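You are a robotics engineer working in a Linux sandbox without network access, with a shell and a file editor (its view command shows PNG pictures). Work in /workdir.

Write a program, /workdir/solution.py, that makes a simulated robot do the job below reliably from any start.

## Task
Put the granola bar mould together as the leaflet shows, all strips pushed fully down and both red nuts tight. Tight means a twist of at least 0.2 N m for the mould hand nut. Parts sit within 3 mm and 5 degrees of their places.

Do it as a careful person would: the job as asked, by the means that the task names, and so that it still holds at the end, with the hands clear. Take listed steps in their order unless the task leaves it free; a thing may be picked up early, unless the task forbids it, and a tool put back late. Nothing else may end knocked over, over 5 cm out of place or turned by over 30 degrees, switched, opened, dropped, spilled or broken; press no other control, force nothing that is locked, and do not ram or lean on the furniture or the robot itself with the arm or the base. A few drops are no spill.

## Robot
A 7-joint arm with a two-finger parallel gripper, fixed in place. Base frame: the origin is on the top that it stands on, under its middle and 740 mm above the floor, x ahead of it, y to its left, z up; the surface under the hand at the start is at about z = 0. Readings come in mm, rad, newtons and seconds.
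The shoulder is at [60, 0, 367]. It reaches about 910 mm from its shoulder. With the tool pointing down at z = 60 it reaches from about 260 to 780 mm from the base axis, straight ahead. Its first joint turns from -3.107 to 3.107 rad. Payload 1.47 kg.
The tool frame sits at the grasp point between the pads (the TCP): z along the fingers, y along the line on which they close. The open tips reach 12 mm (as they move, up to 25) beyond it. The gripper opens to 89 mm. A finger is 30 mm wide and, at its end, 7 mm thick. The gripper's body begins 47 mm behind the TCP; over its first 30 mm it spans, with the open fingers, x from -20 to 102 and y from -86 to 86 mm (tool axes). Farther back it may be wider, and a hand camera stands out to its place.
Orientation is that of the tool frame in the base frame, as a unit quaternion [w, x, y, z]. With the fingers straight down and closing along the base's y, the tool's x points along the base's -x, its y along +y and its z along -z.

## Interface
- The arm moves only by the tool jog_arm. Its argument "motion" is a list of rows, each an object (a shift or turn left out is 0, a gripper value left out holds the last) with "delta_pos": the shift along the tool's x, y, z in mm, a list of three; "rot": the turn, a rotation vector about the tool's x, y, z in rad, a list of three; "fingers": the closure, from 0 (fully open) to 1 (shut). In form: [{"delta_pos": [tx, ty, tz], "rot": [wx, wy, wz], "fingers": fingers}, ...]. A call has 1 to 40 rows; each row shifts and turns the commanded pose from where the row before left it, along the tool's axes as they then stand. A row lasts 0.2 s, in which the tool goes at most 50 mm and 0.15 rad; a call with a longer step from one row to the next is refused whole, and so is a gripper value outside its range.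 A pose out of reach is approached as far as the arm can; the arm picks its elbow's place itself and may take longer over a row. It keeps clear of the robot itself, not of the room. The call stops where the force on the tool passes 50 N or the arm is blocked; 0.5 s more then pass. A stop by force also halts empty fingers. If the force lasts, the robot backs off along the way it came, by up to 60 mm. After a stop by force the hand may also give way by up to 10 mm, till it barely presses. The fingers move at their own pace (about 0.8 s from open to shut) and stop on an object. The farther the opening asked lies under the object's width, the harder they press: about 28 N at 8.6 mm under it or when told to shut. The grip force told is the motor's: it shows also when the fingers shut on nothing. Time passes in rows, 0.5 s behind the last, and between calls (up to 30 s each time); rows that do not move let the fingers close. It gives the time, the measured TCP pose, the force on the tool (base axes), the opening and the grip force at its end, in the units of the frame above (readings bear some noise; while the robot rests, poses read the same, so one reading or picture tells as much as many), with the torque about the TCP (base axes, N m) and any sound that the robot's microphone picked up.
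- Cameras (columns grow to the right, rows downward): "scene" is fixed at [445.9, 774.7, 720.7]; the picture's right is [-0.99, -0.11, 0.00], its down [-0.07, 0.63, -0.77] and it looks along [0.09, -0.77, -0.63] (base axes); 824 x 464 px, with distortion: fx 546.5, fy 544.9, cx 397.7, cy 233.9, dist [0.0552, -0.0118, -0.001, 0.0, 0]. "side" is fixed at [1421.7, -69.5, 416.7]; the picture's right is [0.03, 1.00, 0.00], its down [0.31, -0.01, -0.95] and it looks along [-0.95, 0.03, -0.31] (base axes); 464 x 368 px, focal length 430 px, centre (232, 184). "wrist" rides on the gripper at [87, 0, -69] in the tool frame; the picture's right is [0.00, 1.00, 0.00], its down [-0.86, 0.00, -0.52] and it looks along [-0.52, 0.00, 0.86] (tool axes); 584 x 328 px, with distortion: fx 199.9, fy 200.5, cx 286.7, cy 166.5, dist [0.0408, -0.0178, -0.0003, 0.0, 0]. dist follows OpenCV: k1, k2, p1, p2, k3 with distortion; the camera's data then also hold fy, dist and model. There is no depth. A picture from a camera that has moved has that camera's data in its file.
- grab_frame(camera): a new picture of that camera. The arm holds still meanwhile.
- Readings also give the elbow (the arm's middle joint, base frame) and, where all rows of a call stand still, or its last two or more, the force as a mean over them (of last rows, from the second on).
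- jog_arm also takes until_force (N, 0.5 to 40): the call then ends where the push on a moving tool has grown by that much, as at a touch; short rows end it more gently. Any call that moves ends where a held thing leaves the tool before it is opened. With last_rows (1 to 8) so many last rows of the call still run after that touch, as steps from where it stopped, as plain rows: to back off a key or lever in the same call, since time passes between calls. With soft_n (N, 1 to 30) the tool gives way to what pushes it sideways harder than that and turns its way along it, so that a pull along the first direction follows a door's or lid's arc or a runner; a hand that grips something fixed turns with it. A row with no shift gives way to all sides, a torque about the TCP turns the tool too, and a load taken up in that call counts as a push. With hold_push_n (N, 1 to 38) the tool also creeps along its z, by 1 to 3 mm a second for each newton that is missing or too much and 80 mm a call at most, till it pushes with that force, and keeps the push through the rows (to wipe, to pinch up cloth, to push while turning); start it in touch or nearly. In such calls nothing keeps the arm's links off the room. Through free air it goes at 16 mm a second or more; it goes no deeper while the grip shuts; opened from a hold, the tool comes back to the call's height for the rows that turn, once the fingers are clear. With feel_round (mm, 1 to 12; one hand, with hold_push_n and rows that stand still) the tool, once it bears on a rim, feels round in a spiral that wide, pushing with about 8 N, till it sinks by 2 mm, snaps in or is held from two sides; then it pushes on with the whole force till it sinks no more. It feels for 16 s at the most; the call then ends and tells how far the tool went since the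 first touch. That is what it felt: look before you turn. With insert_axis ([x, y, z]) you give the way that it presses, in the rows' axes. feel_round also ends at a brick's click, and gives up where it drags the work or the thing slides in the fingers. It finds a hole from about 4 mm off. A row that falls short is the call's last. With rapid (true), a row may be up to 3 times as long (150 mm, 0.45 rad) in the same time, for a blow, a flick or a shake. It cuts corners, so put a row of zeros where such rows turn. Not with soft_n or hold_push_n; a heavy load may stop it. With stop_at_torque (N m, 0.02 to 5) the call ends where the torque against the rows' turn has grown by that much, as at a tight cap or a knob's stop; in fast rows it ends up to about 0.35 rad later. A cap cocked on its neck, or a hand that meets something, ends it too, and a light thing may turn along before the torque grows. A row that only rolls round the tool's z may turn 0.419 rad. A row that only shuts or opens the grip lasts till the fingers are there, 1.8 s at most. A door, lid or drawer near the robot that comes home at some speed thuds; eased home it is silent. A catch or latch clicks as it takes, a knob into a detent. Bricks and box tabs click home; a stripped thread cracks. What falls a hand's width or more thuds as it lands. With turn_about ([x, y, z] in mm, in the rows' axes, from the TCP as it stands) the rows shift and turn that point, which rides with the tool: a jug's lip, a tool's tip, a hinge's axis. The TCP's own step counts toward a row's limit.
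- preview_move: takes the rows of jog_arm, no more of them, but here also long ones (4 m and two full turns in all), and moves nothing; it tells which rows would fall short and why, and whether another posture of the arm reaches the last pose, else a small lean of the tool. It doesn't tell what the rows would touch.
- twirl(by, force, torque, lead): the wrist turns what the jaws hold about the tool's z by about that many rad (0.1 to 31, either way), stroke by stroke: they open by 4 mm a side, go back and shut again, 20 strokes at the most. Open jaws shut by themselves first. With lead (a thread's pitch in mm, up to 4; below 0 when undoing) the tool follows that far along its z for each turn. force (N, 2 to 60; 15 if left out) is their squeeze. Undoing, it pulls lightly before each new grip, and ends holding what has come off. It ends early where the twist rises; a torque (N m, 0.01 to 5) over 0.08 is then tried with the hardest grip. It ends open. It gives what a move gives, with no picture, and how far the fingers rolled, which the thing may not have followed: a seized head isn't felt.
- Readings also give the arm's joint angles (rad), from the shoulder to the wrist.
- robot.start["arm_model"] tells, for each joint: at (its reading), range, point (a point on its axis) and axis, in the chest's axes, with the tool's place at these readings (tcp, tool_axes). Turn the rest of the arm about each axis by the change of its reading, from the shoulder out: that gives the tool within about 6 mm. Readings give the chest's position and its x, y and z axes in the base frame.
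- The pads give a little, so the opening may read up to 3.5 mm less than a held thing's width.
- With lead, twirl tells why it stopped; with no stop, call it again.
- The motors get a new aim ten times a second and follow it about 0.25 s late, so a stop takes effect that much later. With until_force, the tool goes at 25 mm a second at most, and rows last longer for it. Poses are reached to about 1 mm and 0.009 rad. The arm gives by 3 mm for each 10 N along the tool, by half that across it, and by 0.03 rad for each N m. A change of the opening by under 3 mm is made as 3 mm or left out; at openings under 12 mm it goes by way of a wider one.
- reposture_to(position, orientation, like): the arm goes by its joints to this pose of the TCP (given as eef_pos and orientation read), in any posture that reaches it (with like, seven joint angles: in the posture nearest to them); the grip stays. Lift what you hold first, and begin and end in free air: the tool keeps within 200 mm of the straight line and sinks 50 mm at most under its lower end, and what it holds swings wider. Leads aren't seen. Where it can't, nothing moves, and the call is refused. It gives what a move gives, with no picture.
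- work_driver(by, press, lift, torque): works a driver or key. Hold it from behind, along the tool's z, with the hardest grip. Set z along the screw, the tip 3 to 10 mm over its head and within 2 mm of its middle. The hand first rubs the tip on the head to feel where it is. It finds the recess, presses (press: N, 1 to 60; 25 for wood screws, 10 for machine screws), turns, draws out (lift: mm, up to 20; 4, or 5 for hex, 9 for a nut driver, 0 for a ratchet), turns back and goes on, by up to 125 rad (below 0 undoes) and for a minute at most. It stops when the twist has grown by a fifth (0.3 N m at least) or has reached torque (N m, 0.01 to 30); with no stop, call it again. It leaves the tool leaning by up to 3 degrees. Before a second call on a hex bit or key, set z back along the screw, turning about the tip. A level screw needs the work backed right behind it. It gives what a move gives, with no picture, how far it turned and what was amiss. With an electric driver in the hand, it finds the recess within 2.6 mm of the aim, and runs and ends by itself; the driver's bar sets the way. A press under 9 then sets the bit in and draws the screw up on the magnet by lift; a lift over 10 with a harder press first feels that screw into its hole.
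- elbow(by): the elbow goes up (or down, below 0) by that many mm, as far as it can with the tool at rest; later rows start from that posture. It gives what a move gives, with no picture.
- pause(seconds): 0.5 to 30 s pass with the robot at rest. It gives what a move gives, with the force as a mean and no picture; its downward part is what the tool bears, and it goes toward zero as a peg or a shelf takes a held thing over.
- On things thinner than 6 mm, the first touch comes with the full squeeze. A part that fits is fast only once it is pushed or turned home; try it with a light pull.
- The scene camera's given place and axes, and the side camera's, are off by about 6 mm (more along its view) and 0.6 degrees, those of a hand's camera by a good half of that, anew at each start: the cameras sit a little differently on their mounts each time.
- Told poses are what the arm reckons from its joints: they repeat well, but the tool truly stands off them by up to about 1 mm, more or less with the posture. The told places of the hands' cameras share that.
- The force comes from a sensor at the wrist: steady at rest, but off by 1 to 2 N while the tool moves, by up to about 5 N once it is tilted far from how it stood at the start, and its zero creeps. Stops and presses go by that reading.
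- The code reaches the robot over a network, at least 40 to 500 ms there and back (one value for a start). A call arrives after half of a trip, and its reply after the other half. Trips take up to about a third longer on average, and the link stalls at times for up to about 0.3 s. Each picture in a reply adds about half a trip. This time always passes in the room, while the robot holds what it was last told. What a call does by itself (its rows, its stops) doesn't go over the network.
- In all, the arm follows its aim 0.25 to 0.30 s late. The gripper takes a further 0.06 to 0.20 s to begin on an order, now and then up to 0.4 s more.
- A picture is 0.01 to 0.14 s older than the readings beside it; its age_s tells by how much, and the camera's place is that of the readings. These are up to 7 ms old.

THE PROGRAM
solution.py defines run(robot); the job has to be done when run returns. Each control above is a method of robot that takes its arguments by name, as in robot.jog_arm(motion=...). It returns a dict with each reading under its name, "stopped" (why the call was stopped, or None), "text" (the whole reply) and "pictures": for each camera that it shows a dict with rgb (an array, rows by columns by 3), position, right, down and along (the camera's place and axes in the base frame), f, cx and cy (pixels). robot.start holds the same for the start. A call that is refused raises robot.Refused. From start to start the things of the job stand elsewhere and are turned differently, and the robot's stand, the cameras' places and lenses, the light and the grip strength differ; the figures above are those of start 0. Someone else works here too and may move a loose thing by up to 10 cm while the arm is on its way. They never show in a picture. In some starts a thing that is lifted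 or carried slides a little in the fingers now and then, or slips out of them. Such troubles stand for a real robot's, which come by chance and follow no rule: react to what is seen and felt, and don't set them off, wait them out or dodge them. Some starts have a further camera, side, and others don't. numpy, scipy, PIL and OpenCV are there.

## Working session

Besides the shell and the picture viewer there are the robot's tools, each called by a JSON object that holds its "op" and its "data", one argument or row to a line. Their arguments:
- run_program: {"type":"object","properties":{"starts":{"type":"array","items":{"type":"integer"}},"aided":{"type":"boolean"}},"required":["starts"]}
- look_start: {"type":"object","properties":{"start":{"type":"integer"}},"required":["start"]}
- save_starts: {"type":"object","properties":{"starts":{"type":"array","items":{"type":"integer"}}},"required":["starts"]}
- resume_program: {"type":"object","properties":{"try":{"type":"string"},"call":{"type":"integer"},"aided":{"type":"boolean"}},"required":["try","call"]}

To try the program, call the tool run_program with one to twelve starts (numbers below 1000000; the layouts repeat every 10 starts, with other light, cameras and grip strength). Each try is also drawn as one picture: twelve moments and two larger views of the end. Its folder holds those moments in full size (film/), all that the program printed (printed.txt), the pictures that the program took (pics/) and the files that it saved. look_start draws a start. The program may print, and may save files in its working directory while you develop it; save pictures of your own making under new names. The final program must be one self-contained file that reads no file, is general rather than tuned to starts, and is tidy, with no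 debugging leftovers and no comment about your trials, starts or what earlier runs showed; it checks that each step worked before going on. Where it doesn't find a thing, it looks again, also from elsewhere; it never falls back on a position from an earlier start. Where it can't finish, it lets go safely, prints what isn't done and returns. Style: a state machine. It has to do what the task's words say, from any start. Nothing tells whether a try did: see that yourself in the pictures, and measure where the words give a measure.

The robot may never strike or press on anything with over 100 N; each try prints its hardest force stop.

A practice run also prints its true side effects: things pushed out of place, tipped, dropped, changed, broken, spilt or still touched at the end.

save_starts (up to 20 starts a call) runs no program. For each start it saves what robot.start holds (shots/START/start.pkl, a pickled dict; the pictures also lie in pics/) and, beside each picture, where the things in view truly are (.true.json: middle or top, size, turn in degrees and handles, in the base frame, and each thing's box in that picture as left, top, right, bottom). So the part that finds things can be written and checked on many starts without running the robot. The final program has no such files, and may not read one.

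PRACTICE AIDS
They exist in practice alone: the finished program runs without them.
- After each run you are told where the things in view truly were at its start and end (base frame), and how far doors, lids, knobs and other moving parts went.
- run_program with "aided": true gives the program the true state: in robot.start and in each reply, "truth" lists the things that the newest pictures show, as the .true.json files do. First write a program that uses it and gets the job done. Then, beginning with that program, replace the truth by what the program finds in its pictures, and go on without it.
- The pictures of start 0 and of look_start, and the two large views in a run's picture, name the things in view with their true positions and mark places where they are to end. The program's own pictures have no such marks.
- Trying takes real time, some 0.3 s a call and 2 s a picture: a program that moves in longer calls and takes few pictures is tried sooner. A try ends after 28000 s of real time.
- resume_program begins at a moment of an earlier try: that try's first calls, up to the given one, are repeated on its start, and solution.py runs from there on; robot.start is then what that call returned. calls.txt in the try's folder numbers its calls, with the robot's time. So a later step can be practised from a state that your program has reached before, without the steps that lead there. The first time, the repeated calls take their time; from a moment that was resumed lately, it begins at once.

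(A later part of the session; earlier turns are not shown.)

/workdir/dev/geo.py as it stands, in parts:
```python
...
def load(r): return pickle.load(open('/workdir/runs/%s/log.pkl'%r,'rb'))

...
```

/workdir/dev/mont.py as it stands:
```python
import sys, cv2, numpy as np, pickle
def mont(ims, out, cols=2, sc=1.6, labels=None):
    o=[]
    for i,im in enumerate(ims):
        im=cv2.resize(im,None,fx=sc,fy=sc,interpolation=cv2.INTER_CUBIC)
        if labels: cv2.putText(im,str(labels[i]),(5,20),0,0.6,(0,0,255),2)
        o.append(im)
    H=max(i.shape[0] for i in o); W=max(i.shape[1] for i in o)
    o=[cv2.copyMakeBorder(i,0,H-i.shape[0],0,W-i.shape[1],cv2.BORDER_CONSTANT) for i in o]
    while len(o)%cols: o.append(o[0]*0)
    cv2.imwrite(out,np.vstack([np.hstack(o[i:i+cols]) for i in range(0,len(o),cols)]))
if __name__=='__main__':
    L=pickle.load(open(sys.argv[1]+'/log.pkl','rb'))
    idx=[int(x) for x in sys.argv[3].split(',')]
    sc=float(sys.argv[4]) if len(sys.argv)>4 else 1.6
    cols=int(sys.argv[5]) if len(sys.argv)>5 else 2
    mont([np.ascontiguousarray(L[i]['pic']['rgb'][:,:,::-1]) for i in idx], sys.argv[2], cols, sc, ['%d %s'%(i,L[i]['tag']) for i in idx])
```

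View /workdir/v/a.png

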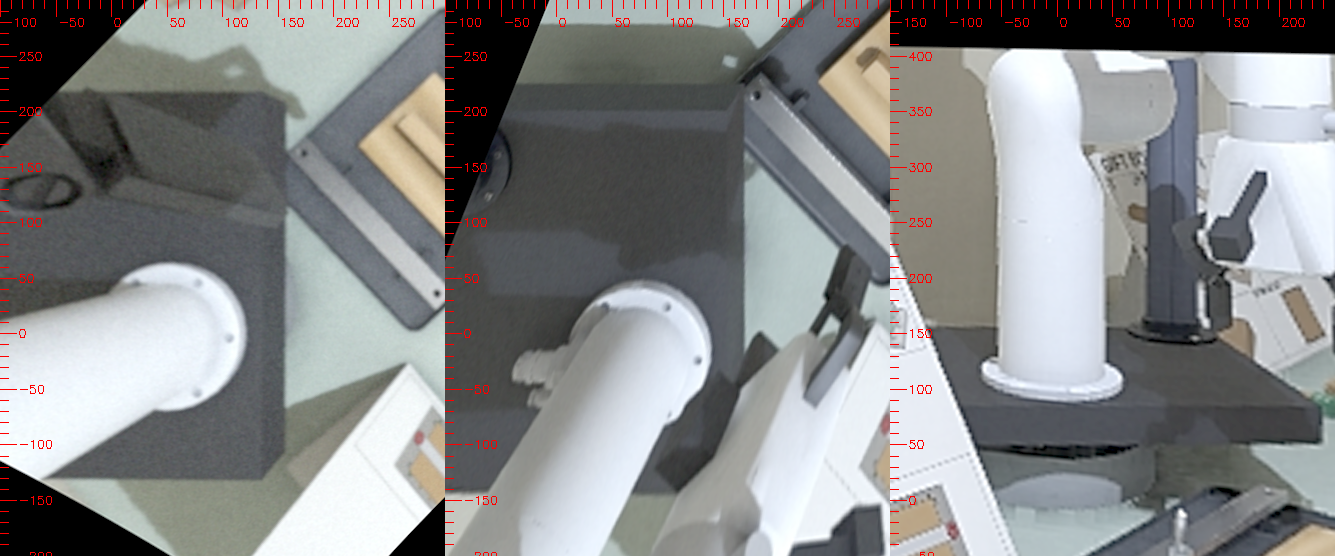

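```bash
cd /workdir; ls; ls dev runs; cat dev/base.py; cat dev/geo.py; cat dev/fit1.py
```

```text
dev
pics
runs
shots
solution.py
start0
v
dev:
base.py
cal0.npy
e1.py
e2.py
e3.py
e4.py
e5.py
fit1.py
geo.py
mont.py

runs:
002_start0
003_start0
004_start0
005_start0
006_start3
import math, pickle
import numpy as np
import cv2
from scipy.spatial.transform import Rotation as Rot

def quat_R(q):
    return Rot.from_quat([q[1], q[2], q[3], q[0]]).as_matrix()
def R_quat(R):
    x, y, z, w = Rot.from_matrix(R).as_quat()
    return [float(w), float(x), float(y), float(z)]
def down(deg, pitch=0.0, roll=0.0):
    t = math.radians(deg); c, s = math.cos(t), math.sin(t)
    R = np.array([[-c, -s, 0], [-s, c, 0], [0, 0, -1.0]])
    return R @ Rot.from_rotvec([0, math.radians(pitch), 0]).as_matrix() @ Rot.from_rotvec([math.radians(roll), 0, 0]).as_matrix()

class Arm:
    def __init__(s, robot):
        s.r = robot; s.log = []; s.take(robot.start)
    def take(s, rep):
        if 'eef_pos' in rep:
            s.rep = rep; s.p = np.array(rep['eef_pos'], float); s.R = quat_R(rep['orientation'])
        return rep
    def rows(s, p, R, step=45, astep=0.14, fingers=None):
        p = np.array(p, float)
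        rv = Rot.from_matrix(s.R.T @ R).as_rotvec()
        n = max(1, int(math.ceil(max(np.linalg.norm(p - s.p) / step, np.linalg.norm(rv) / astep))))
        out = []
        for i in range(n):
            Ri = s.R @ Rot.from_rotvec(rv * i / n).as_matrix()
            row = dict(delta_pos=(Ri.T @ (p - s.p) / n).tolist(), rot=(rv / n).tolist())
            if fingers is not None: row['fingers'] = fingers
            out.append(row)
        return out
    def go(s, p, R=None, step=45, fingers=None, **kw):
        R = s.R if R is None else R
        rep = s.take(s.r.jog_arm(motion=s.rows(p, R, step, fingers=fingers), **kw))
        print('go', np.round(p, 1), 'err', np.round(s.p - p, 2), np.round(Rot.from_matrix(s.R @ R.T).as_rotvec(), 4), 'F', rep['ft_force'], 'w', rep['gripper_width'], 't', rep['time'], rep['stopped'], list(rep.get('pictures', {})))
        return rep
    def grip(s, f):
        rep = s.take(s.r.jog_arm(motion=[dict(fingers=f)]))
        print('grip', f, rep['gripper_width'], rep['grip_force'], rep['eef_pos'], rep['ft_force'])
        return rep
    def pic(s, cam='wrist', tag=''):
        rep = s.r.grab_frame(camera=cam); s.take(rep)
        s.log.append(dict(tag=tag, cam=cam, pic=rep['pictures'][cam], p=s.p.copy(), R=s.R.copy(), w=s.rep['gripper_width'], truth=rep.get('truth')))
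        return rep
    def save(s):
        pickle.dump(s.log, open('log.pkl', 'wb'))
import sys, cv2, numpy as np, pickle, math
from scipy.spatial.transform import Rotation as Rot
sys.path.insert(0,'/workdir/dev')
from mont import mont
np.set_printoptions(precision=3, suppress=True, linewidth=160)
def camRt(pic, cal=None):
    R=np.array([pic['right'],pic['down'],pic['along']],float).T
    u,_,vt=np.linalg.svd(R); R=u@vt
    t=np.array(pic['position'],float)
    if cal is not None:
        t=t+R@cal[:3]; R=R@Rot.from_rotvec(cal[3:6]).as_matrix()
    return R,t
def proj(pic,P,cal=None):
    R,t=camRt(pic,cal)
    Q=(np.asarray(P,float)-t)@R
    x=Q[...,0]/Q[...,2]; y=Q[...,1]/Q[...,2]
    k1,k2,p1,p2,k3=pic.get('dist',[0]*5)
    r2=x*x+y*y; g=1+k1*r2+k2*r2*r2
    xd=x*g+2*p1*x*y+p2*(r2+2*x*x); yd=y*g+p1*(r2+2*y*y)+2*p2*x*y
    s=1+(cal[6] if cal is not None and len(cal)>6 else 0)
    uv=np.stack([pic['f']*s*xd+pic['cx'],pic.get('fy',pic['f'])*s*yd+pic['cy']],-1)
    uv[(Q[...,2]<5)|(r2>3.2)]=-1e4
    return uv
def frame(c,yaw):
    t=math.radians(yaw); return np.array([[math.cos(t),-math.sin(t),0],[math.sin(t),math.cos(t),0],[0,0,1.]]),np.array(c,float)
def rect(pic,o,a,b,ra,rb,res,cal=None):
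    A,B=np.meshgrid(np.arange(ra[0],ra[1],res),np.arange(rb[1],rb[0],-res))
    P=o+A[...,None]*a+B[...,None]*b
    uv=proj(pic,P,cal).astype(np.float32)
    return cv2.remap(np.ascontiguousarray(pic['rgb'][:,:,::-1]),uv[...,0],uv[...,1],cv2.INTER_CUBIC)
def grid(im,ra,rb,res,st=10):
    for a in np.arange(math.ceil(ra[0]/st)*st,ra[1],st):
        x=int(round((a-ra[0])/res)); cv2.line(im,(x,0),(x,8 if a%50 else 16),(0,0,255),1)
        if a%50==0: cv2.putText(im,'%d'%a,(x+2,26),0,0.4,(0,0,255),1)
    for b in np.arange(math.ceil(rb[0]/st)*st,rb[1],st):
        y=int(round((rb[1]-b)/res)); cv2.line(im,(0,y),(8 if b%50 else 16,y),(0,0,255),1)
        if b%50==0: cv2.putText(im,'%d'%b,(18,y+4),0,0.4,(0,0,255),1)
    return im
def load(r): return pickle.load(open('/workdir/runs/%s/log.pkl'%r,'rb'))

from scipy.optimize import least_squares
from scipy.ndimage import map_coordinates
def seg(a,b,step=3.0,trim=1.5):
    a=np.array(a,float); b=np.array(b,float); L=np.linalg.norm(b-a)
    n=max(1,int(round((L-2*trim)/step)))
    s=(trim+(L-2*trim)*(np.arange(n)+.5)/n)/L
    return a+s[:,None]*(b-a)
def find_edges(img,uv,n,reach,pol):
    s=np.arange(-reach-1.5,reach+1.51,0.25)
    t=np.stack([-n[:,1],n[:,0]],-1)
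    prof=0
    for k in (-1,0,1):
        q=uv[:,None]+s[None,:,None]*n[:,None]+k*t[:,None]
        prof=prof+map_coordinates(img,[q[...,1],q[...,0]],order=1,mode='nearest')/3
    g=(prof[:,4:]-prof[:,:-4]); s=s[2:-2]
    g=np.where(pol[:,None]==0,np.abs(g),g*pol[:,None])
    gg=g*np.exp(-.5*(s/(reach*.9))**2); gg[:,:4]=0; gg[:,-4:]=0
    i=gg.argmax(1).clip(4,len(s)-5); r=np.arange(len(i))
    idx=i[:,None]+np.arange(-4,5); w=np.maximum(g[r[:,None],idx]-.5*g[r,i][:,None],0)+1e-9
    d=(w*s[idx]).sum(1)/w.sum(1)
    return d,g[r,i]
from geo import *
L=load('003_start0'); L2=load('002_start0'); L5=load('005_start0')
E=[L[i] for i in (6,7,8,9,10,11,12,13,15,16,17,18)]+[L2[i] for i in (0,1,7,8,9,10,11)]+L5[19:]
names=['cx','cy','cz','rx','ry','rz','fs','x','y','yaw','h','pitch','gw','gl','hl','hw','bias','hg']
x0=np.array([2.3,0,3,0.002,0,-0.005,0,463.5,-73.4,135,20,52,3,98,125,75,0.,19])
def model(x):
    h,p,gw,gl,hl,hw=x[10:16]; P=[];N=[];K=[]; hg=x[17]
    s=np.linspace(-.96,.96,48)
    for c in (-p,0,p):
        for sg in (-1,1):
            P+=[np.stack([s*gl,s*0+c+sg*gw,s*0+hg],1)]; N+=[np.tile([0,sg,0],(len(s),1))]; K+=[0]*len(s)
            t=np.array([-1.2,0,1.2]); P+=[np.stack([t*0+sg*gl,c+t,t*0+h],1)]; N+=[np.tile([sg,0,0],(3,1))]; K+=[0]*3
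    for sg in (-1,1):
        P+=[np.stack([s*hl,s*0+sg*hw,s*0+h],1)]; N+=[np.tile([0,-sg,0],(len(s),1))]; K+=[1]*len(s)
        P+=[np.stack([s*0+sg*hl,s*hw,s*0+h],1)]; N+=[np.tile([-sg,0,0],(len(s),1))]; K+=[1]*len(s)
    P=np.vstack(P);N=np.vstack(N).astype(float)
    F,o=frame([x[7],x[8],0],x[9])
    return P@F.T+o,N@F.T,np.array(K)
x=x0.copy()
for reach in (4,2.5,2,2):
    P,N,K=model(x); T=np.cross(N,[0,0,1]); obs=[]
    for e in E:
        pic=e['pic']; uv=proj(pic,P,x[:7]); t=proj(pic,P+T*.5,x[:7])-uv; t/=np.linalg.norm(t,axis=1)[:,None]+1e-9
        n=np.stack([-t[:,1],t[:,0]],1); n*=np.sign(((proj(pic,P+N*.5,x[:7])-uv)*n).sum(1))[:,None]
        g=pic['rgb'].astype(np.float32).mean(2)
        C=camRt(pic,x[:7])[1]
        d,s=find_edges(g,uv,n,reach,np.ones(len(uv)))
        ok=(uv[:,0]>8)&(uv[:,0]<576)&(uv[:,1]>5)&(uv[:,1]<322)&(s>12)&((K==0)|(((C-P)*N).sum(1)>0))
        obs.append((ok,uv+d[:,None]*n,n))
    def res(x):
        P,N,K=model(x); r=[]
        for e,(ok,m,n) in zip(E,obs):
            r.append((((proj(e['pic'],P,x[:7])-m)*n).sum(1)-x[16])[ok])
        return np.concatenate(r+[np.ones(1000)*x[6]*100])
    s=least_squares(res,x,loss='cauchy',f_scale=reach/8,x_scale='jac'); x=s.x
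    print(reach,np.median(np.abs(s.fun)),dict(zip(names,np.round(x,4).tolist())))
P,N,K=model(x)
for e,(ok,m,n) in list(zip(E,obs))[-8:]:
    def r1(y):
        z=x.copy(); z[7:11]+=y; z[17]+=y[3]; return (((proj(e['pic'],model(z)[0],x[:7])-m)*n).sum(1)-x[16])[ok]
    s=least_squares(r1,np.zeros(4),loss='cauchy',f_scale=.25)
    print(e['p'],s.x,np.median(np.abs(s.fun)),ok.sum())
np.save('/workdir/dev/cal0.npy',x)
```

View /workdir/start0/pics/000_scene.png

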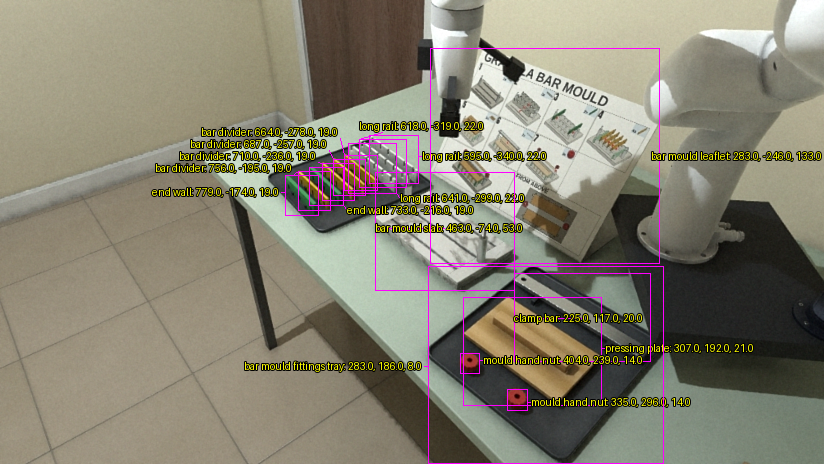

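```bash
cd /workdir; cat shots/0/pics/*scene*.true.json | head -c 3500; echo; python3 -c "
import pickle
L=pickle.load(open('runs/006_start3/log.pkl','rb'))
for e in L: print(e['tag'],e['p'],e['w'], e['truth'] and len(e['truth']))
print(L[1]['truth'])
"; cat dev/e5.py; cat runs/006_start3/printed.txt | head -50
```

```text
{"time_s": 0.0, "things": [{"name": "end wall", "centre": [779.0, -174.0, 19.0], "size": [132.0, 8.0, 30.0], "yaw": 132.0, "tilt": 0, "foot_top_z": [4.0, 34.0], "box": [285, 175, 318, 215]}, {"name": "bar divider", "centre": [756.0, -195.0, 19.0], "size": [132.0, 5.0, 30.0], "yaw": 132.0, "tilt": 0, "foot_top_z": [4.0, 34.0], "box": [298, 171, 330, 210]}, {"name": "end wall", "centre": [733.0, -216.0, 19.0], "size": [132.0, 8.0, 30.0], "yaw": 132.0, "tilt": 0, "foot_top_z": [4.0, 34.0], "box": [309, 167, 343, 205]}, {"name": "bar divider", "centre": [710.0, -236.0, 19.0], "size": [132.0, 5.0, 30.0], "yaw": 132.0, "tilt": 0, "foot_top_z": [4.0, 34.0], "box": [322, 163, 354, 200]}, {"name": "bar divider", "centre": [687.0, -257.0, 19.0], "size": [132.0, 5.0, 30.0], "yaw": 132.0, "tilt": 0, "foot_top_z": [4.0, 34.0], "box": [333, 159, 365, 195]}, {"name": "bar divider", "centre": [664.0, -278.0, 19.0], "size": [132.0, 5.0, 30.0], "yaw": 132.0, "tilt": 0, "foot_top_z": [4.0, 34.0], "box": [344, 155, 377, 190]}, {"name": "long rail", "centre": [641.0, -299.0, 22.0], "size": [194.0, 5.0, 36.0], "yaw": 132.0, "tilt": 0, "foot_top_z": [4.0, 40.0], "box": [348, 143, 396, 193]}, {"name": "long rail", "centre": [618.0, -319.0, 22.0], "size": [194.0, 5.0, 36.0], "yaw": 132.0, "tilt": 0, "foot_top_z": [4.0, 40.0], "box": [359, 139, 406, 187]}, {"name": "long rail", "centre": [595.0, -340.0, 22.0], "size": [194.0, 5.0, 36.0], "yaw": 132.0, "tilt": 0, "foot_top_z":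 [4.0, 40.0], "box": [369, 135, 418, 183]}, {"name": "pressing plate", "centre": [307.0, 192.0, 21.0], "size": [180.0, 120.0, 33.0], "yaw": 140.0, "tilt": 0, "foot_top_z": [4.0, 37.0], "box": [463, 297, 601, 405]}, {"name": "clamp bar", "centre": [225.0, 117.0, 20.0], "size": [242.0, 26.0, 8.0], "yaw": 140.0, "tilt": 0, "foot_top_z": [16.0, 24.0], "box": [514, 273, 650, 361]}, {"name": "mould hand nut", "centre": [404.0, 239.0, 14.0], "size": [27.0, 26.0, 20.0], "yaw": 140.0, "tilt": 0, "foot_top_z": [4.0, 24.0], "box": [460, 353, 479, 373]}, {"name": "mould hand nut", "centre": [335.0, 296.0, 14.0], "size": [27.0, 26.0, 20.0], "yaw": 140.0, "tilt": 0, "foot_top_z": [4.0, 24.0], "box": [507, 389, 527, 410]}, {"name": "bar mould slab", "centre": [463.0, -74.0, 53.0], "size": [250.0, 150.0, 106.0], "yaw": 135.0, "tilt": 0, "foot_top_z": [0.0, 106.0], "box": [375, 172, 514, 290]}, {"name": "bar mould leaflet", "centre": [283.0, -246.0, 133.0], "size": [420.0, 193.0, 265.0], "yaw": 137.0, "tilt": 0, "foot_top_z": [0.0, 265.0], "box": [430, 48, 659, 263]}, {"name": "bar mould fittings tray", "centre": [283.0, 186.0, 8.0], "size": [260.0, 300.0, 16.0], "yaw": 140.0, "tilt": 0, "foot_top_z": [0.0, 16.0], "box": [428, 266, 663, 463]}]}
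 [ 720.2 -161.5  200.5] 88.8 None
 [461.1 -74.6 298.1] 88.8 None
 [299.9 159.8 300.8] 88.8 None
 [250.2 131.2 200.1] 88.8 None
 [250.2 131.2 200.1] 88.8 None
 [250.2 131.2 200.1] 88.8 None
None
def run(robot):
    a = Arm(robot)
    r = a.go([a.p[0], a.p[1], 380])
    r = a.take(robot.reposture_to(position=[520, -60, 330], orientation=R_quat(down(135)), like=[-0.13, 0.1, 0, 1.9, 0, 1.1, 0.65]))
    def pv(p, R, full=False):
        r = robot.preview_move(motion=a.rows(p, R, 4000, 10))
        print(p, r if full else r['text'])
    a.go([720, -160, 200], down(133, 10)); a.pic()
    pv([779, -168, 39], down(133), True)
    pv([779, -168, 39], down(133, 5), True)
    pv([779, -168, 39], down(133, 10))
    pv([779, -168, 120], down(133, 10))
    a.go([463, -74, 300], down(135, 20)); a.pic()
    a.go([300, 160, 300], down(135, 20)); a.pic()
    a.go([250, 130, 200], down(135)); a.pic(); a.pic('scene'); a.pic('side')
    print(a.rep['text'])
    for p in ([225, 117, 35], [205, 94, 35], [197, 105, 35], [205, 94, 100], [190, 80, 35], [240, 60, 35]):
        pv(p, down(135))
    a.grip(0.5)
    for p in ([225, 117, 35], [205, 94, 35], [197, 105, 35], [205, 94, 100], [190, 80, 35], [240, 60, 35]):
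        pv(p, down(135))
        pv(p, down(135, 0, 10))
        pv(p, down(135, 0, -10))
    a.save()
go [ 416.2 -202.5  380. ] err [-0.4  0.   0. ] [0. 0. 0.] F [-0.1, -0.1, -0.6] w 88.8 t 1.0 None []
go [ 720 -160  200] err [ 0.2 -1.5  0.5] [ 0.0017  0.0031 -0.0101] F [0.0, -0.2, 0.6] w 88.8 t 5.8 None []
[779, -168, 39] {'stopped': None, 'text': 'would fall short: row 1 (row 1: the arm is stretched; short by 26.0 mm and 0.017 rad; no clear posture reaches the last pose from here; it does with the tool turned by [-0.017, -0.524, 0.0] rad about the base axes)', 'would fall short': 'row 1 (row 1: the arm is stretched; short by 26.0 mm and 0.017 rad; no clear posture reaches the last pose from here; it does with the tool turned by [-0.017, -0.524, 0.0] rad about the base axes)', 'pictures': {}}
[779, -168, 39] {'stopped': None, 'text': 'every row is in reach', 'every row is in reach': '', 'pictures': {}}
[779, -168, 39] every row is in reach
[779, -168, 120] every row is in reach
go [463 -74 300] err [-1.9 -0.6 -1.9] [-0.0053 -0.0032  0.0034] F [0.1, -0.1, 0.1] w 88.8 t 8.5 None []
go [300 160 300] err [-0.1 -0.2  0.8] [-0.005  -0.0033  0.0015] F [0.0, 0.2, 0.0] w 88.8 t 10.6 None []
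go [250 130 200] err [0.2 1.2 0.1] [ 0.0071  0.0014 -0.0005] F [0.0, 0.0, -0.4] w 88.8 t 12.0 None []
time: 12.0
eef_pos: [250.2, 131.2, 200.1]
orientation: [-0.003, 0.924, -0.383, -0.002]
ft_force: [0.0, 0.0, -0.4]
torque: [0.01, 0.0, 0.01]
gripper_width: 88.8
grip_force: 0.1
joint angles: [0.323, -0.724, 0.346, 3.016, 0.314, 0.843, 1.159]
elbow: [-94.9, -33.0, 619.1]
joints allow a turn about the tool's z of: [2.094, -5.236]
chest position: [-0.1, -0.2, 366.9]
chest axes: [[1.0, 0.0, 0.0], [0.0, 1.0, 0.0], [0.0, 0.0, 1.0]]
[225, 117, 35] every row is in reach
[205, 94, 35] every row is in reach
[197, 105, 35] would fall short: row 1 (row 1: the arm would meet the robot's body; short by 11.0 mm and 0.0 rad; no clear posture reaches the last pose from here; it does with the tool turned by [-0.192, 0.192, 0.0] rad about the base axes)
[205, 94, 100] every row is in reach
[190, 80, 35] would fall short: row 1 (row 1: the arm would meet the robot's body; short by 34.0 mm and 0.0 rad; no clear posture reaches the last pose from here; it does with the tool turned by [-0.192, 0.192, 0.0] rad about the base axes)
[240, 60, 35] every row is in reach
grip 0.5 44.7 0.1 [250.1, 131.1, 199.9] [0.2, -0.1, -0.2]
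[225, 117, 35] every row is in reach
[225, 117, 35] every row is in reach
[225, 117, 35] every row is in reach
[205, 94, 35] every row is in reach
[205, 94, 35] every row is in reach
[205, 94, 35] every row is in reach
[197, 105, 35] every row is in reach
[197, 105, 35] would fall short: row 1 (row 1: the arm would meet the robot's body; short by 8.0 mm and 0.0 rad; no clear posture reaches the last pose from here; it does with the tool turned by [-0.192, 0.192, 0.0] rad about the base axes)
[197, 105, 35] every row is in reach
[205, 94, 100] every row is in reach
[205, 94, 100] would fall short: row 1 (row 1: the arm would meet the robot's body; short by 58.0 mm and 0.087 rad; another posture of the arm reaches the last pose)
[205, 94, 100] every row is in reach
[190, 80, 35] would fall short: row 1 (row 1: the arm would meet the robot's body; short by 11.0 mm and 0.0 rad; no clear posture reaches the last pose from here; it does with the tool turned by [-0.192, 0.192, 0.0] rad about the base axes)
[190, 80, 35] would fall short: row 1 (row 1: joint 4 at its end (1 is at the shoulder); short by 103.0 mm and 0.105 rad; no clear posture reaches the last pose from here; it does with the tool turned by [0.0, 0.262, 0.035] rad about the base axes)
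[190, 80, 35] every row is in reach
[240, 60, 35] every row is in reach
[240, 60, 35] every row is in reach
[240, 60, 35] every row is in reach
```

```bash
cd /workdir; python3 -c "
import pickle
for r in ['002_start0','003_start0','004_start0','005_start0']:
  L=pickle.load(open('runs/%s/log.pkl'%r,'rb'))
  print(r)
  for i,e in enumerate(L): print(' ',i,e['cam'],e['tag'],e['p'],e['w'],e['R'][:,0].round(2))
"; python3 dev/mont.py runs/006_start3 v/a.png 0,1,2,3 1.3 2
```

```text
002_start0
  0 wrist  [519.9 -60.2 329.8] 88.8 [ 0.71 -0.7  -0.01]
  1 wrist  [ 430.4 -109.7  329.7] 88.8 [0.71 0.7  0.  ]
  2 wrist  [ 399.4 -140.3  260.2] 88.8 [ 0.66  0.67 -0.34]
  3 wrist  [ 399.1 -139.1  260. ] 88.8 [ 0.58  0.58 -0.58]
  4 wrist  [ 470.3 -189.1  240.4] 88.8 [ 0.58  0.58 -0.58]
  5 wrist  [341.6 -71.  239.8] 88.8 [ 0.58  0.58 -0.57]
  6 wrist  [ 399.1 -108.3  190.3] 88.8 [ 0.67  0.66 -0.34]
  7 wrist  [463.5 -74.9 219.8] 88.8 [0.71 0.71 0.  ]
  8 wrist  [462.6 -73.5 139.7] 88.8 [ 0.7   0.71 -0.  ]
  9 wrist  [463.  -74.8  79.9] 88.8 [0.71 0.71 0.  ]
  10 wrist  [463.7 -74.5 179.3] 88.8 [ 0.7  -0.71  0.  ]
  11 wrist  [440.1 -50.6 140.1] 88.8 [ 0.7  -0.71  0.  ]
  12 wrist  [ 690.7 -259.4  178.9] 88.8 [ 0.71 -0.7  -0.01]
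  13 wrist  [ 650.3 -249.4  100.3] 88.8 [ 0.71 -0.71  0.  ]
  14 wrist  [ 689.5 -260.7  179.8] 88.8 [0.71 0.71 0.  ]
  15 wrist  [ 700.4 -200.5   99.5] 88.8 [0.71 0.71 0.  ]
  16 wrist  [ 639.6 -259.9   99.2] 88.8 [-1.   -0.09  0.  ]
  17 wrist  [ 639.9 -260.1  104.7] 88.8 [-1.   -0.09 -0.01]
  18 wrist  [ 640.9 -260.6  106.8] 88.8 [-1.   -0.09 -0.01]
  19 wrist  [ 640.9 -260.7  106.8] 88.8 [-1.   -0.09 -0.01]
003_start0
  0 wrist  [ 378.5 -159.6  250.7] 88.8 [ 0.64  0.64 -0.42]
  1 wrist  [ 399.8 -290.9  258.3] 88.8 [ 0.7   0.7  -0.17]
  2 wrist  [ 321.4 -217.3  261.3] 88.8 [ 0.7   0.7  -0.17]
  3 wrist  [ 243.9 -137.9  258.9] 88.8 [ 0.7   0.7  -0.17]
  4 wrist  [300.1 -94.4 131.1] 88.8 [ 0.69  0.7  -0.18]
  5 wrist  [ 441.6 -237.2  128.7] 88.8 [ 0.7   0.7  -0.17]
  6 wrist  [ 421.  -117.2  119.5] 88.8 [0.7  0.71 0.  ]
  7 wrist  [448.6 -87.9  60. ] 88.8 [0.7  0.71 0.  ]
  8 wrist  [477.7 -60.   50.5] 88.8 [ 0.71  0.7  -0.  ]
  9 wrist  [462.1 -74.  149.9] 88.8 [0.71 0.71 0.  ]
  10 wrist  [464.  -74.3 149.2] 88.8 [ 0.71 -0.71 -0.01]
  11 wrist  [463.4 -74.1  50. ] 88.8 [ 0.71 -0.7   0.  ]
  12 wrist  [462.6 -73.2 150.3] 88.8 [ 0.7  -0.71  0.  ]
  13 wrist  [398.9 -10.5 149.7] 88.8 [ 0.71 -0.7   0.01]
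  14 wrist  [335.7  52.9 151. ] 88.8 [ 0.71 -0.71 -0.  ]
  15 wrist  [462.5 -73.5 149. ] 88.8 [ 0.7  -0.71 -0.01]
  16 wrist  [462.5 -74.9 150. ] 88.8 [-0.71 -0.71 -0.  ]
  17 wrist  [463.7 -73.8  59.5] 88.8 [-0.71 -0.71  0.  ]
  18 wrist  [462.8 -74.6 180.4] 88.8 [-0.71 -0.71 -0.  ]
  19 wrist  [300.2 190.4 199.3] 88.8 [ 0.71 -0.71 -0.  ]
  20 wrist  [369.4 269.7  81.1] 88.8 [ 0.76 -0.65  0.01]
  21 wrist  [404.  240.2  49.3] 88.8 [ 0.77 -0.64 -0.01]
  22 wrist  [306.5 191.5  99.5] 88.8 [ 0.76 -0.65  0.01]
  23 wrist  [236.  127.5 100.3] 88.8 [ 0.77 -0.64 -0.01]
  24 wrist  [307.  191.5 149.8] 88.8 [ 0.77 -0.64  0.  ]
  25 wrist  [279.6 160.2 119.8] 88.8 [0.64 0.76 0.  ]
  26 wrist  [340.7 219.1 100.1] 88.8 [ 0.65  0.76 -0.  ]
  27 wrist  [ 713.2 -233.6  140.4] 88.8 [ 0.72  0.65 -0.24]
  28 wrist  [ 729.7 -220.7  135.2] 88.8 [ 0.74  0.67 -0.  ]
  29 wrist  [ 728.6 -223.6  132.8] 88.8 [ 0.74  0.67 -0.01]
  30 wrist  [ 689.8 -263.4  114.3] 88.8 [ 0.87 -0.49 -0.11]
004_start0
  0 wrist 0.2 [461.5 -74.9 200. ] 70.8 [ 0.71 -0.71 -0.  ]
  1 wrist 0.4 [461.6 -74.9 200. ] 52.8 [ 0.71 -0.71 -0.  ]
  2 side  [461.6 -74.9 200. ] 52.8 [ 0.71 -0.71 -0.  ]
  3 wrist 0.6 [461.5 -74.9 200. ] 36.0 [ 0.71 -0.71 -0.  ]
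  4 wrist 0.7 [462.5 -74.7 199.8] 26.8 [ 0.71 -0.71 -0.  ]
  5 wrist 0.75 [462.5 -74.7 199.8] 22.0 [ 0.71 -0.71 -0.  ]
  6 wrist 0.8 [462.5 -74.7 199.8] 18.0 [ 0.71 -0.71 -0.  ]
  7 side  [462.5 -74.7 199.8] 18.0 [ 0.71 -0.71 -0.  ]
  8 wrist 0.85 [462.2 -74.7 199.9] 12.8 [ 0.71 -0.71 -0.  ]
  9 wrist 0.9 [462.2 -74.8 199.9] 8.0 [ 0.71 -0.71 -0.  ]
  10 wrist 1.0 [462.2 -74.8 199.8] 0.0 [ 0.71 -0.71 -0.  ]
  11 side  [462.2 -74.8 199.8] 0.0 [ 0.71 -0.71 -0.  ]
  12 wrist 0.9 [462.2 -74.7 199.8] 10.0 [ 0.71 -0.71 -0.  ]
  13 wrist 0.8 [462.1 -74.8 199.7] 18.0 [ 0.71 -0.71 -0.  ]
  14 side  [462.1 -74.8 199.7] 18.0 [ 0.71 -0.71 -0.  ]
005_start0
  0 wrist  [ 660.8 -228.6  181.3] 88.8 [ 0.67 -0.74  0.01]
  1 wrist  [ 593.3 -286.1  100.3] 88.8 [ 0.67 -0.75  0.  ]
  2 wrist  [ 619.6 -317.2   74.9] 88.8 [ 0.67 -0.74  0.  ]
  3 wrist  [ 727.9 -167.7   74.9] 88.8 [ 0.67 -0.74 -0.  ]
  4 wrist  [ 659.8 -227.9  179.6] 88.8 [ 0.67 -0.74  0.  ]
  5 wrist  [ 660.4 -227.   180.3] 88.8 [ 0.75  0.67 -0.  ]
  6 wrist  [ 630.  -281.5   75.5] 88.8 [ 0.75  0.67 -0.  ]
  7 wrist  [ 619.4 -317.7   69.1] 88.8 [0.74 0.67 0.  ]
  8 wrist  [ 682.8 -209.2   70.6] 88.8 [0.74 0.67 0.  ]
  9 wrist  [ 735.9 -145.1   69.3] 88.8 [0.75 0.67 0.  ]
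  10 wrist  [ 660.6 -227.6  180.3] 88.8 [ 0.74  0.67 -0.  ]
  11 wrist  [ 660.5 -227.7  180.2] 88.8 [ 0.67 -0.74 -0.  ]
  12 wrist  [ 612.2 -323.5  180.3] 88.8 [-0.74 -0.67  0.  ]
  13 wrist  [ 605.3 -330.5   70.4] 88.8 [-0.74 -0.67  0.  ]
  14 wrist  [ 563.2 -314.2   69.3] 88.8 [-0.74 -0.67  0.  ]
  15 wrist  [ 617.9 -373.7   69.9] 88.8 [-0.74 -0.67 -0.  ]
  16 wrist  [ 590.8 -344.    60.6] 88.8 [-0.67 -0.6  -0.42]
  17 wrist  [ 642.  -297.3  180. ] 88.8 [-0.74 -0.67  0.01]
  18 wrist  [ 642.1 -297.2  179.5] 88.8 [ 0.67 -0.74  0.  ]
  19 wrist  [463.3 -74.8 200.6] 88.8 [ 0.71 -0.7  -0.  ]
  20 wrist  [462.7 -73.5 199.8] 88.8 [ 0.64 -0.64  0.42]
  21 wrist  [463.  -73.9 200.5] 88.8 [ 0.67 -0.66 -0.34]
  22 wrist  [462.4 -74.1 200.2] 88.8 [ 0.71 -0.7   0.  ]
  23 wrist  [463.5 -74.  199.4] 88.8 [ 0.71 -0.71 -0.  ]
  24 wrist  [463.3 -74.  200. ] 88.8 [ 0.71 -0.71  0.  ]
```

View /workdir/v/a.png

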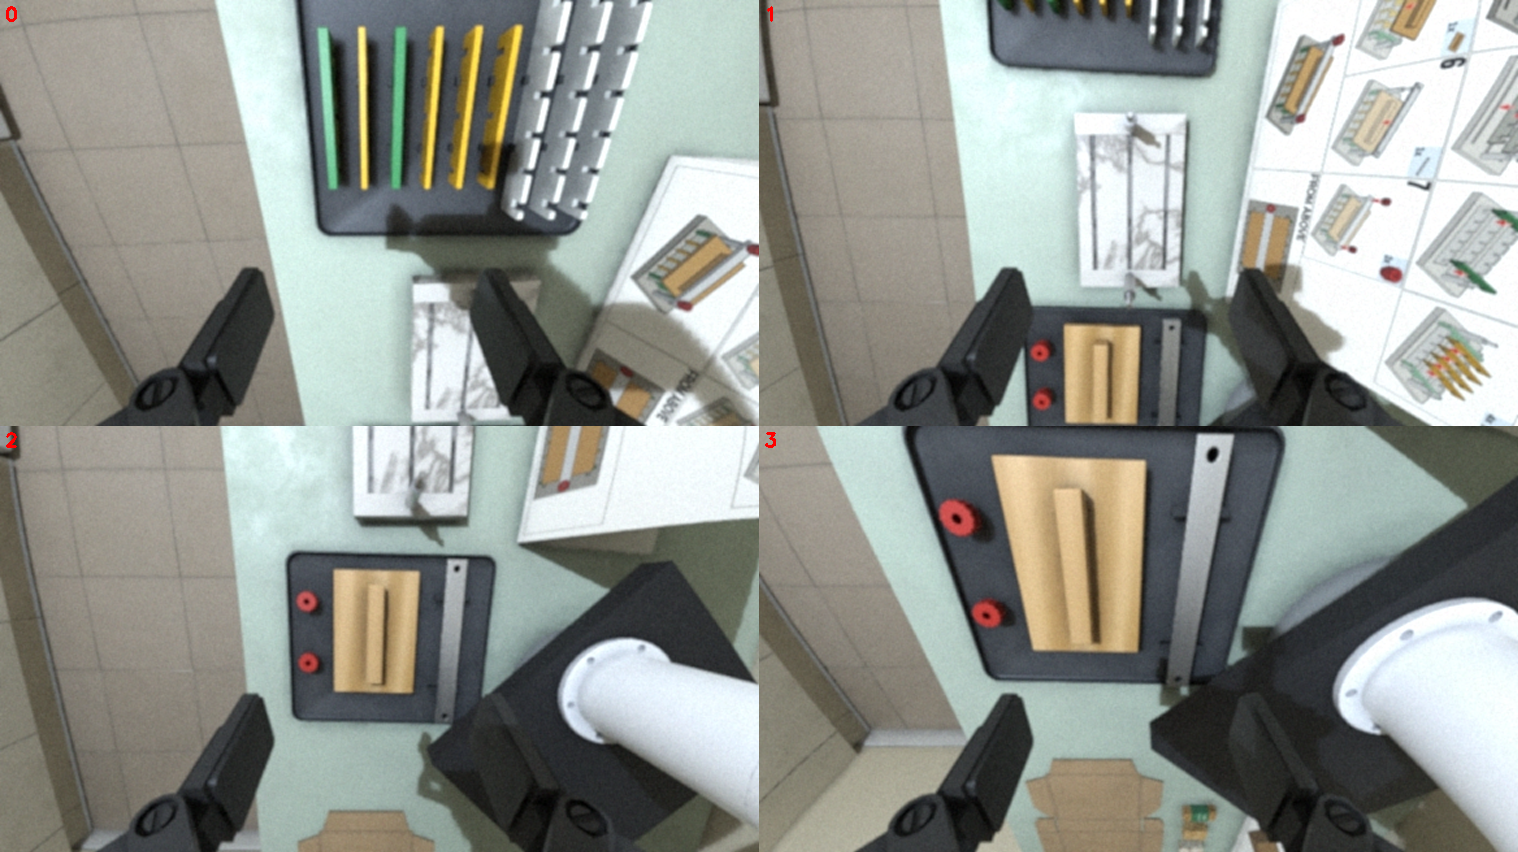

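```bash
cd /workdir; cat > dev/base2.py <<'EOF'
import math, pickle
import numpy as np
import cv2
from scipy.spatial.transform import Rotation as Rot
np.set_printoptions(precision=2, suppress=True, linewidth=200)
def quat_R(q):
    return Rot.from_quat([q[1], q[2], q[3], q[0]]).as_matrix()
def R_quat(R):
    x, y, z, w = Rot.from_matrix(R).as_quat()
    return [float(w), float(x), float(y), float(z)]
def down(deg, pitch=0.0, roll=0.0):
    t = math.radians(deg); c, s = math.cos(t), math.sin(t)
    R = np.array([[-c, -s, 0], [-s, c, 0], [0, 0, -1.0]])
    return R @ Rot.from_rotvec([0, math.radians(pitch), 0]).as_matrix() @ Rot.from_rotvec([math.radians(roll), 0, 0]).as_matrix()
def Rz(deg): return Rot.from_rotvec([0,0,math.radians(deg)]).as_matrix()
def V(*a): return np.array(a,float)
class Arm:
    def __init__(s, robot):
        s.r = robot; s.log = []; s.take(robot.start); s.cp, s.cR = s.p.copy(), s.R.copy(); s.truth={}
    def take(s, rep):
        if 'eef_pos' in rep:
            s.rep = rep; s.p = np.array(rep['eef_pos'], float); s.R = quat_R(rep['orientation'])
        return rep
    def sync(s): s.cp, s.cR = s.p.copy(), s.R.copy()
    def rows(s, p, R, step=45, astep=0.14, fingers=None):
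        p = np.array(p, float)
        rv = Rot.from_matrix(s.cR.T @ R).as_rotvec()
        n = max(1, int(math.ceil(max(np.linalg.norm(p - s.cp) / step, np.linalg.norm(rv) / astep))))
        out = []
        for i in range(n):
            Ri = s.cR @ Rot.from_rotvec(rv * i / n).as_matrix()
            row = dict(delta_pos=(Ri.T @ (p - s.cp) / n).tolist(), rot=(rv / n).tolist())
            if fingers is not None: row['fingers'] = fingers
            out.append(row)
        return out
    def show(s, tag, rep, p=None, R=None):
        e = '' if p is None else 'err %s %s' % (s.p - p, Rot.from_matrix(s.R @ R.T).as_rotvec()*1000)
        print(tag, s.p, e, 'F', rep['ft_force'], 'T', rep['torque'], 'w', rep['gripper_width'], rep['grip_force'], 't', rep['time'], rep['stopped'] or '', [(k,v) for k,v in rep.items() if k not in ('time','eef_pos','orientation','ft_force','torque','gripper_width','grip_force','joint angles','elbow','chest position','chest axes','stopped','text','pictures','truth') and 'joints allow' not in k] or '')
    def go(s, p, R=None, step=45, fingers=None, wait=0, tag='go', **kw):
        R = s.cR if R is None else R; p = np.array(p, float)
        d = np.linalg.norm(p - s.cp); a = np.linalg.norm(Rot.from_matrix(s.cR.T @ R).as_rotvec())
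        rep = s.take(s.r.jog_arm(motion=s.rows(p, R, step, fingers=fingers) + [{}] * wait, **kw))
        s.show(tag, rep, p, R)
        if rep['stopped'] or 'soft_n' in kw or 'hold_push_n' in kw: s.sync()
        else:
            free = np.linalg.norm(rep['ft_force']) < 6 and wait > 0
            k = min(.8, .2 + d / 400) * free; ka = min(.6, .2 + a/3) * free
            s.cp = p + k * (s.p - p); s.cR = Rot.from_rotvec(ka * Rot.from_matrix(s.R @ R.T).as_rotvec()).as_matrix() @ R
        return rep
    def up(s, z, **kw): return s.go([s.cp[0], s.cp[1], z], **kw)
    def grip(s, w):
        rep = s.take(s.r.jog_arm(motion=[dict(fingers=min(1, max(0, 1 - w / 88.8)))])); s.show('grip', rep)
        return rep
    def call(s, name, **kw):
        rep = s.take(getattr(s.r, name)(**kw)); s.show(name, rep); s.sync(); return rep
    def pic(s, cam='wrist', tag=''):
        rep = s.r.grab_frame(camera=cam); s.take(rep)
        s.log.append(dict(tag=tag, cam=cam, pic=rep['pictures'][cam], p=s.p.copy(), R=s.R.copy(), w=s.rep['gripper_width'], truth=rep.get('truth')))
        print('PIC', len(s.log) - 1, tag)
        return rep.get('truth')
    def save(s):
        pickle.dump(s.log, open('log.pkl', 'wb'))
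EOF
cat > dev/e6.py <<'EOF'
def run(robot):
    a = Arm(robot)
    try: work(a, robot)
    finally: a.save()
def work(a, robot):
    T = robot.start['truth']; print(T)
    if isinstance(T, dict): T = T['things']
    a.up(380)
    a.call('reposture_to', position=[520, -60, 330], orientation=R_quat(down(135)), like=[-0.13, 0.1, 0, 1.9, 0, 1.1, 0.65])
    S = V(463.5, -73.4, 0); F = Rz(135)
    rails = sorted([t for t in T if t['name'] == 'long rail'], key=lambda t: t['centre'][0])
    for t, v in zip(rails, (52, 0, -52)):
        c = V(*t['centre']); R = down(t['yaw'])
        a.go([c[0], c[1], 170], R, wait=2, fingers=0.5); a.pic(tag='over')
        a.up(90, wait=2, fingers=0.775); a.pic(tag='near')
        a.go([c[0], c[1], 47], R, step=10, wait=1); a.pic(tag='around')
        a.grip(0); a.pic(tag='held')
        zg = a.p[2]
        a.up(90, step=10); a.up(170, wait=2); a.pic(tag='lifted')
        P = S + F @ V(0, v, 0)
        a.go(P + V(0, 0, 170), down(135), wait=2); a.pic(tag='above')
        zs = zg + 12
        a.go(P + V(0, 0, zs + 12), down(135), step=25, wait=2); a.pic(tag='hover')
        a.go(P + V(0, 0, zs - 4), down(135), step=2, until_force=8, tag='insert'); print('depth left', a.p[2] - zs); a.pic(tag='in')
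        a.grip(20); a.up(170, wait=2); print([x for x in a.pic(tag='after') if 'rail' in x['name'] or 'slab' in x['name']])
EOF
cat dev/base2.py dev/e6.py > solution.py
```

```text
(no output)
```

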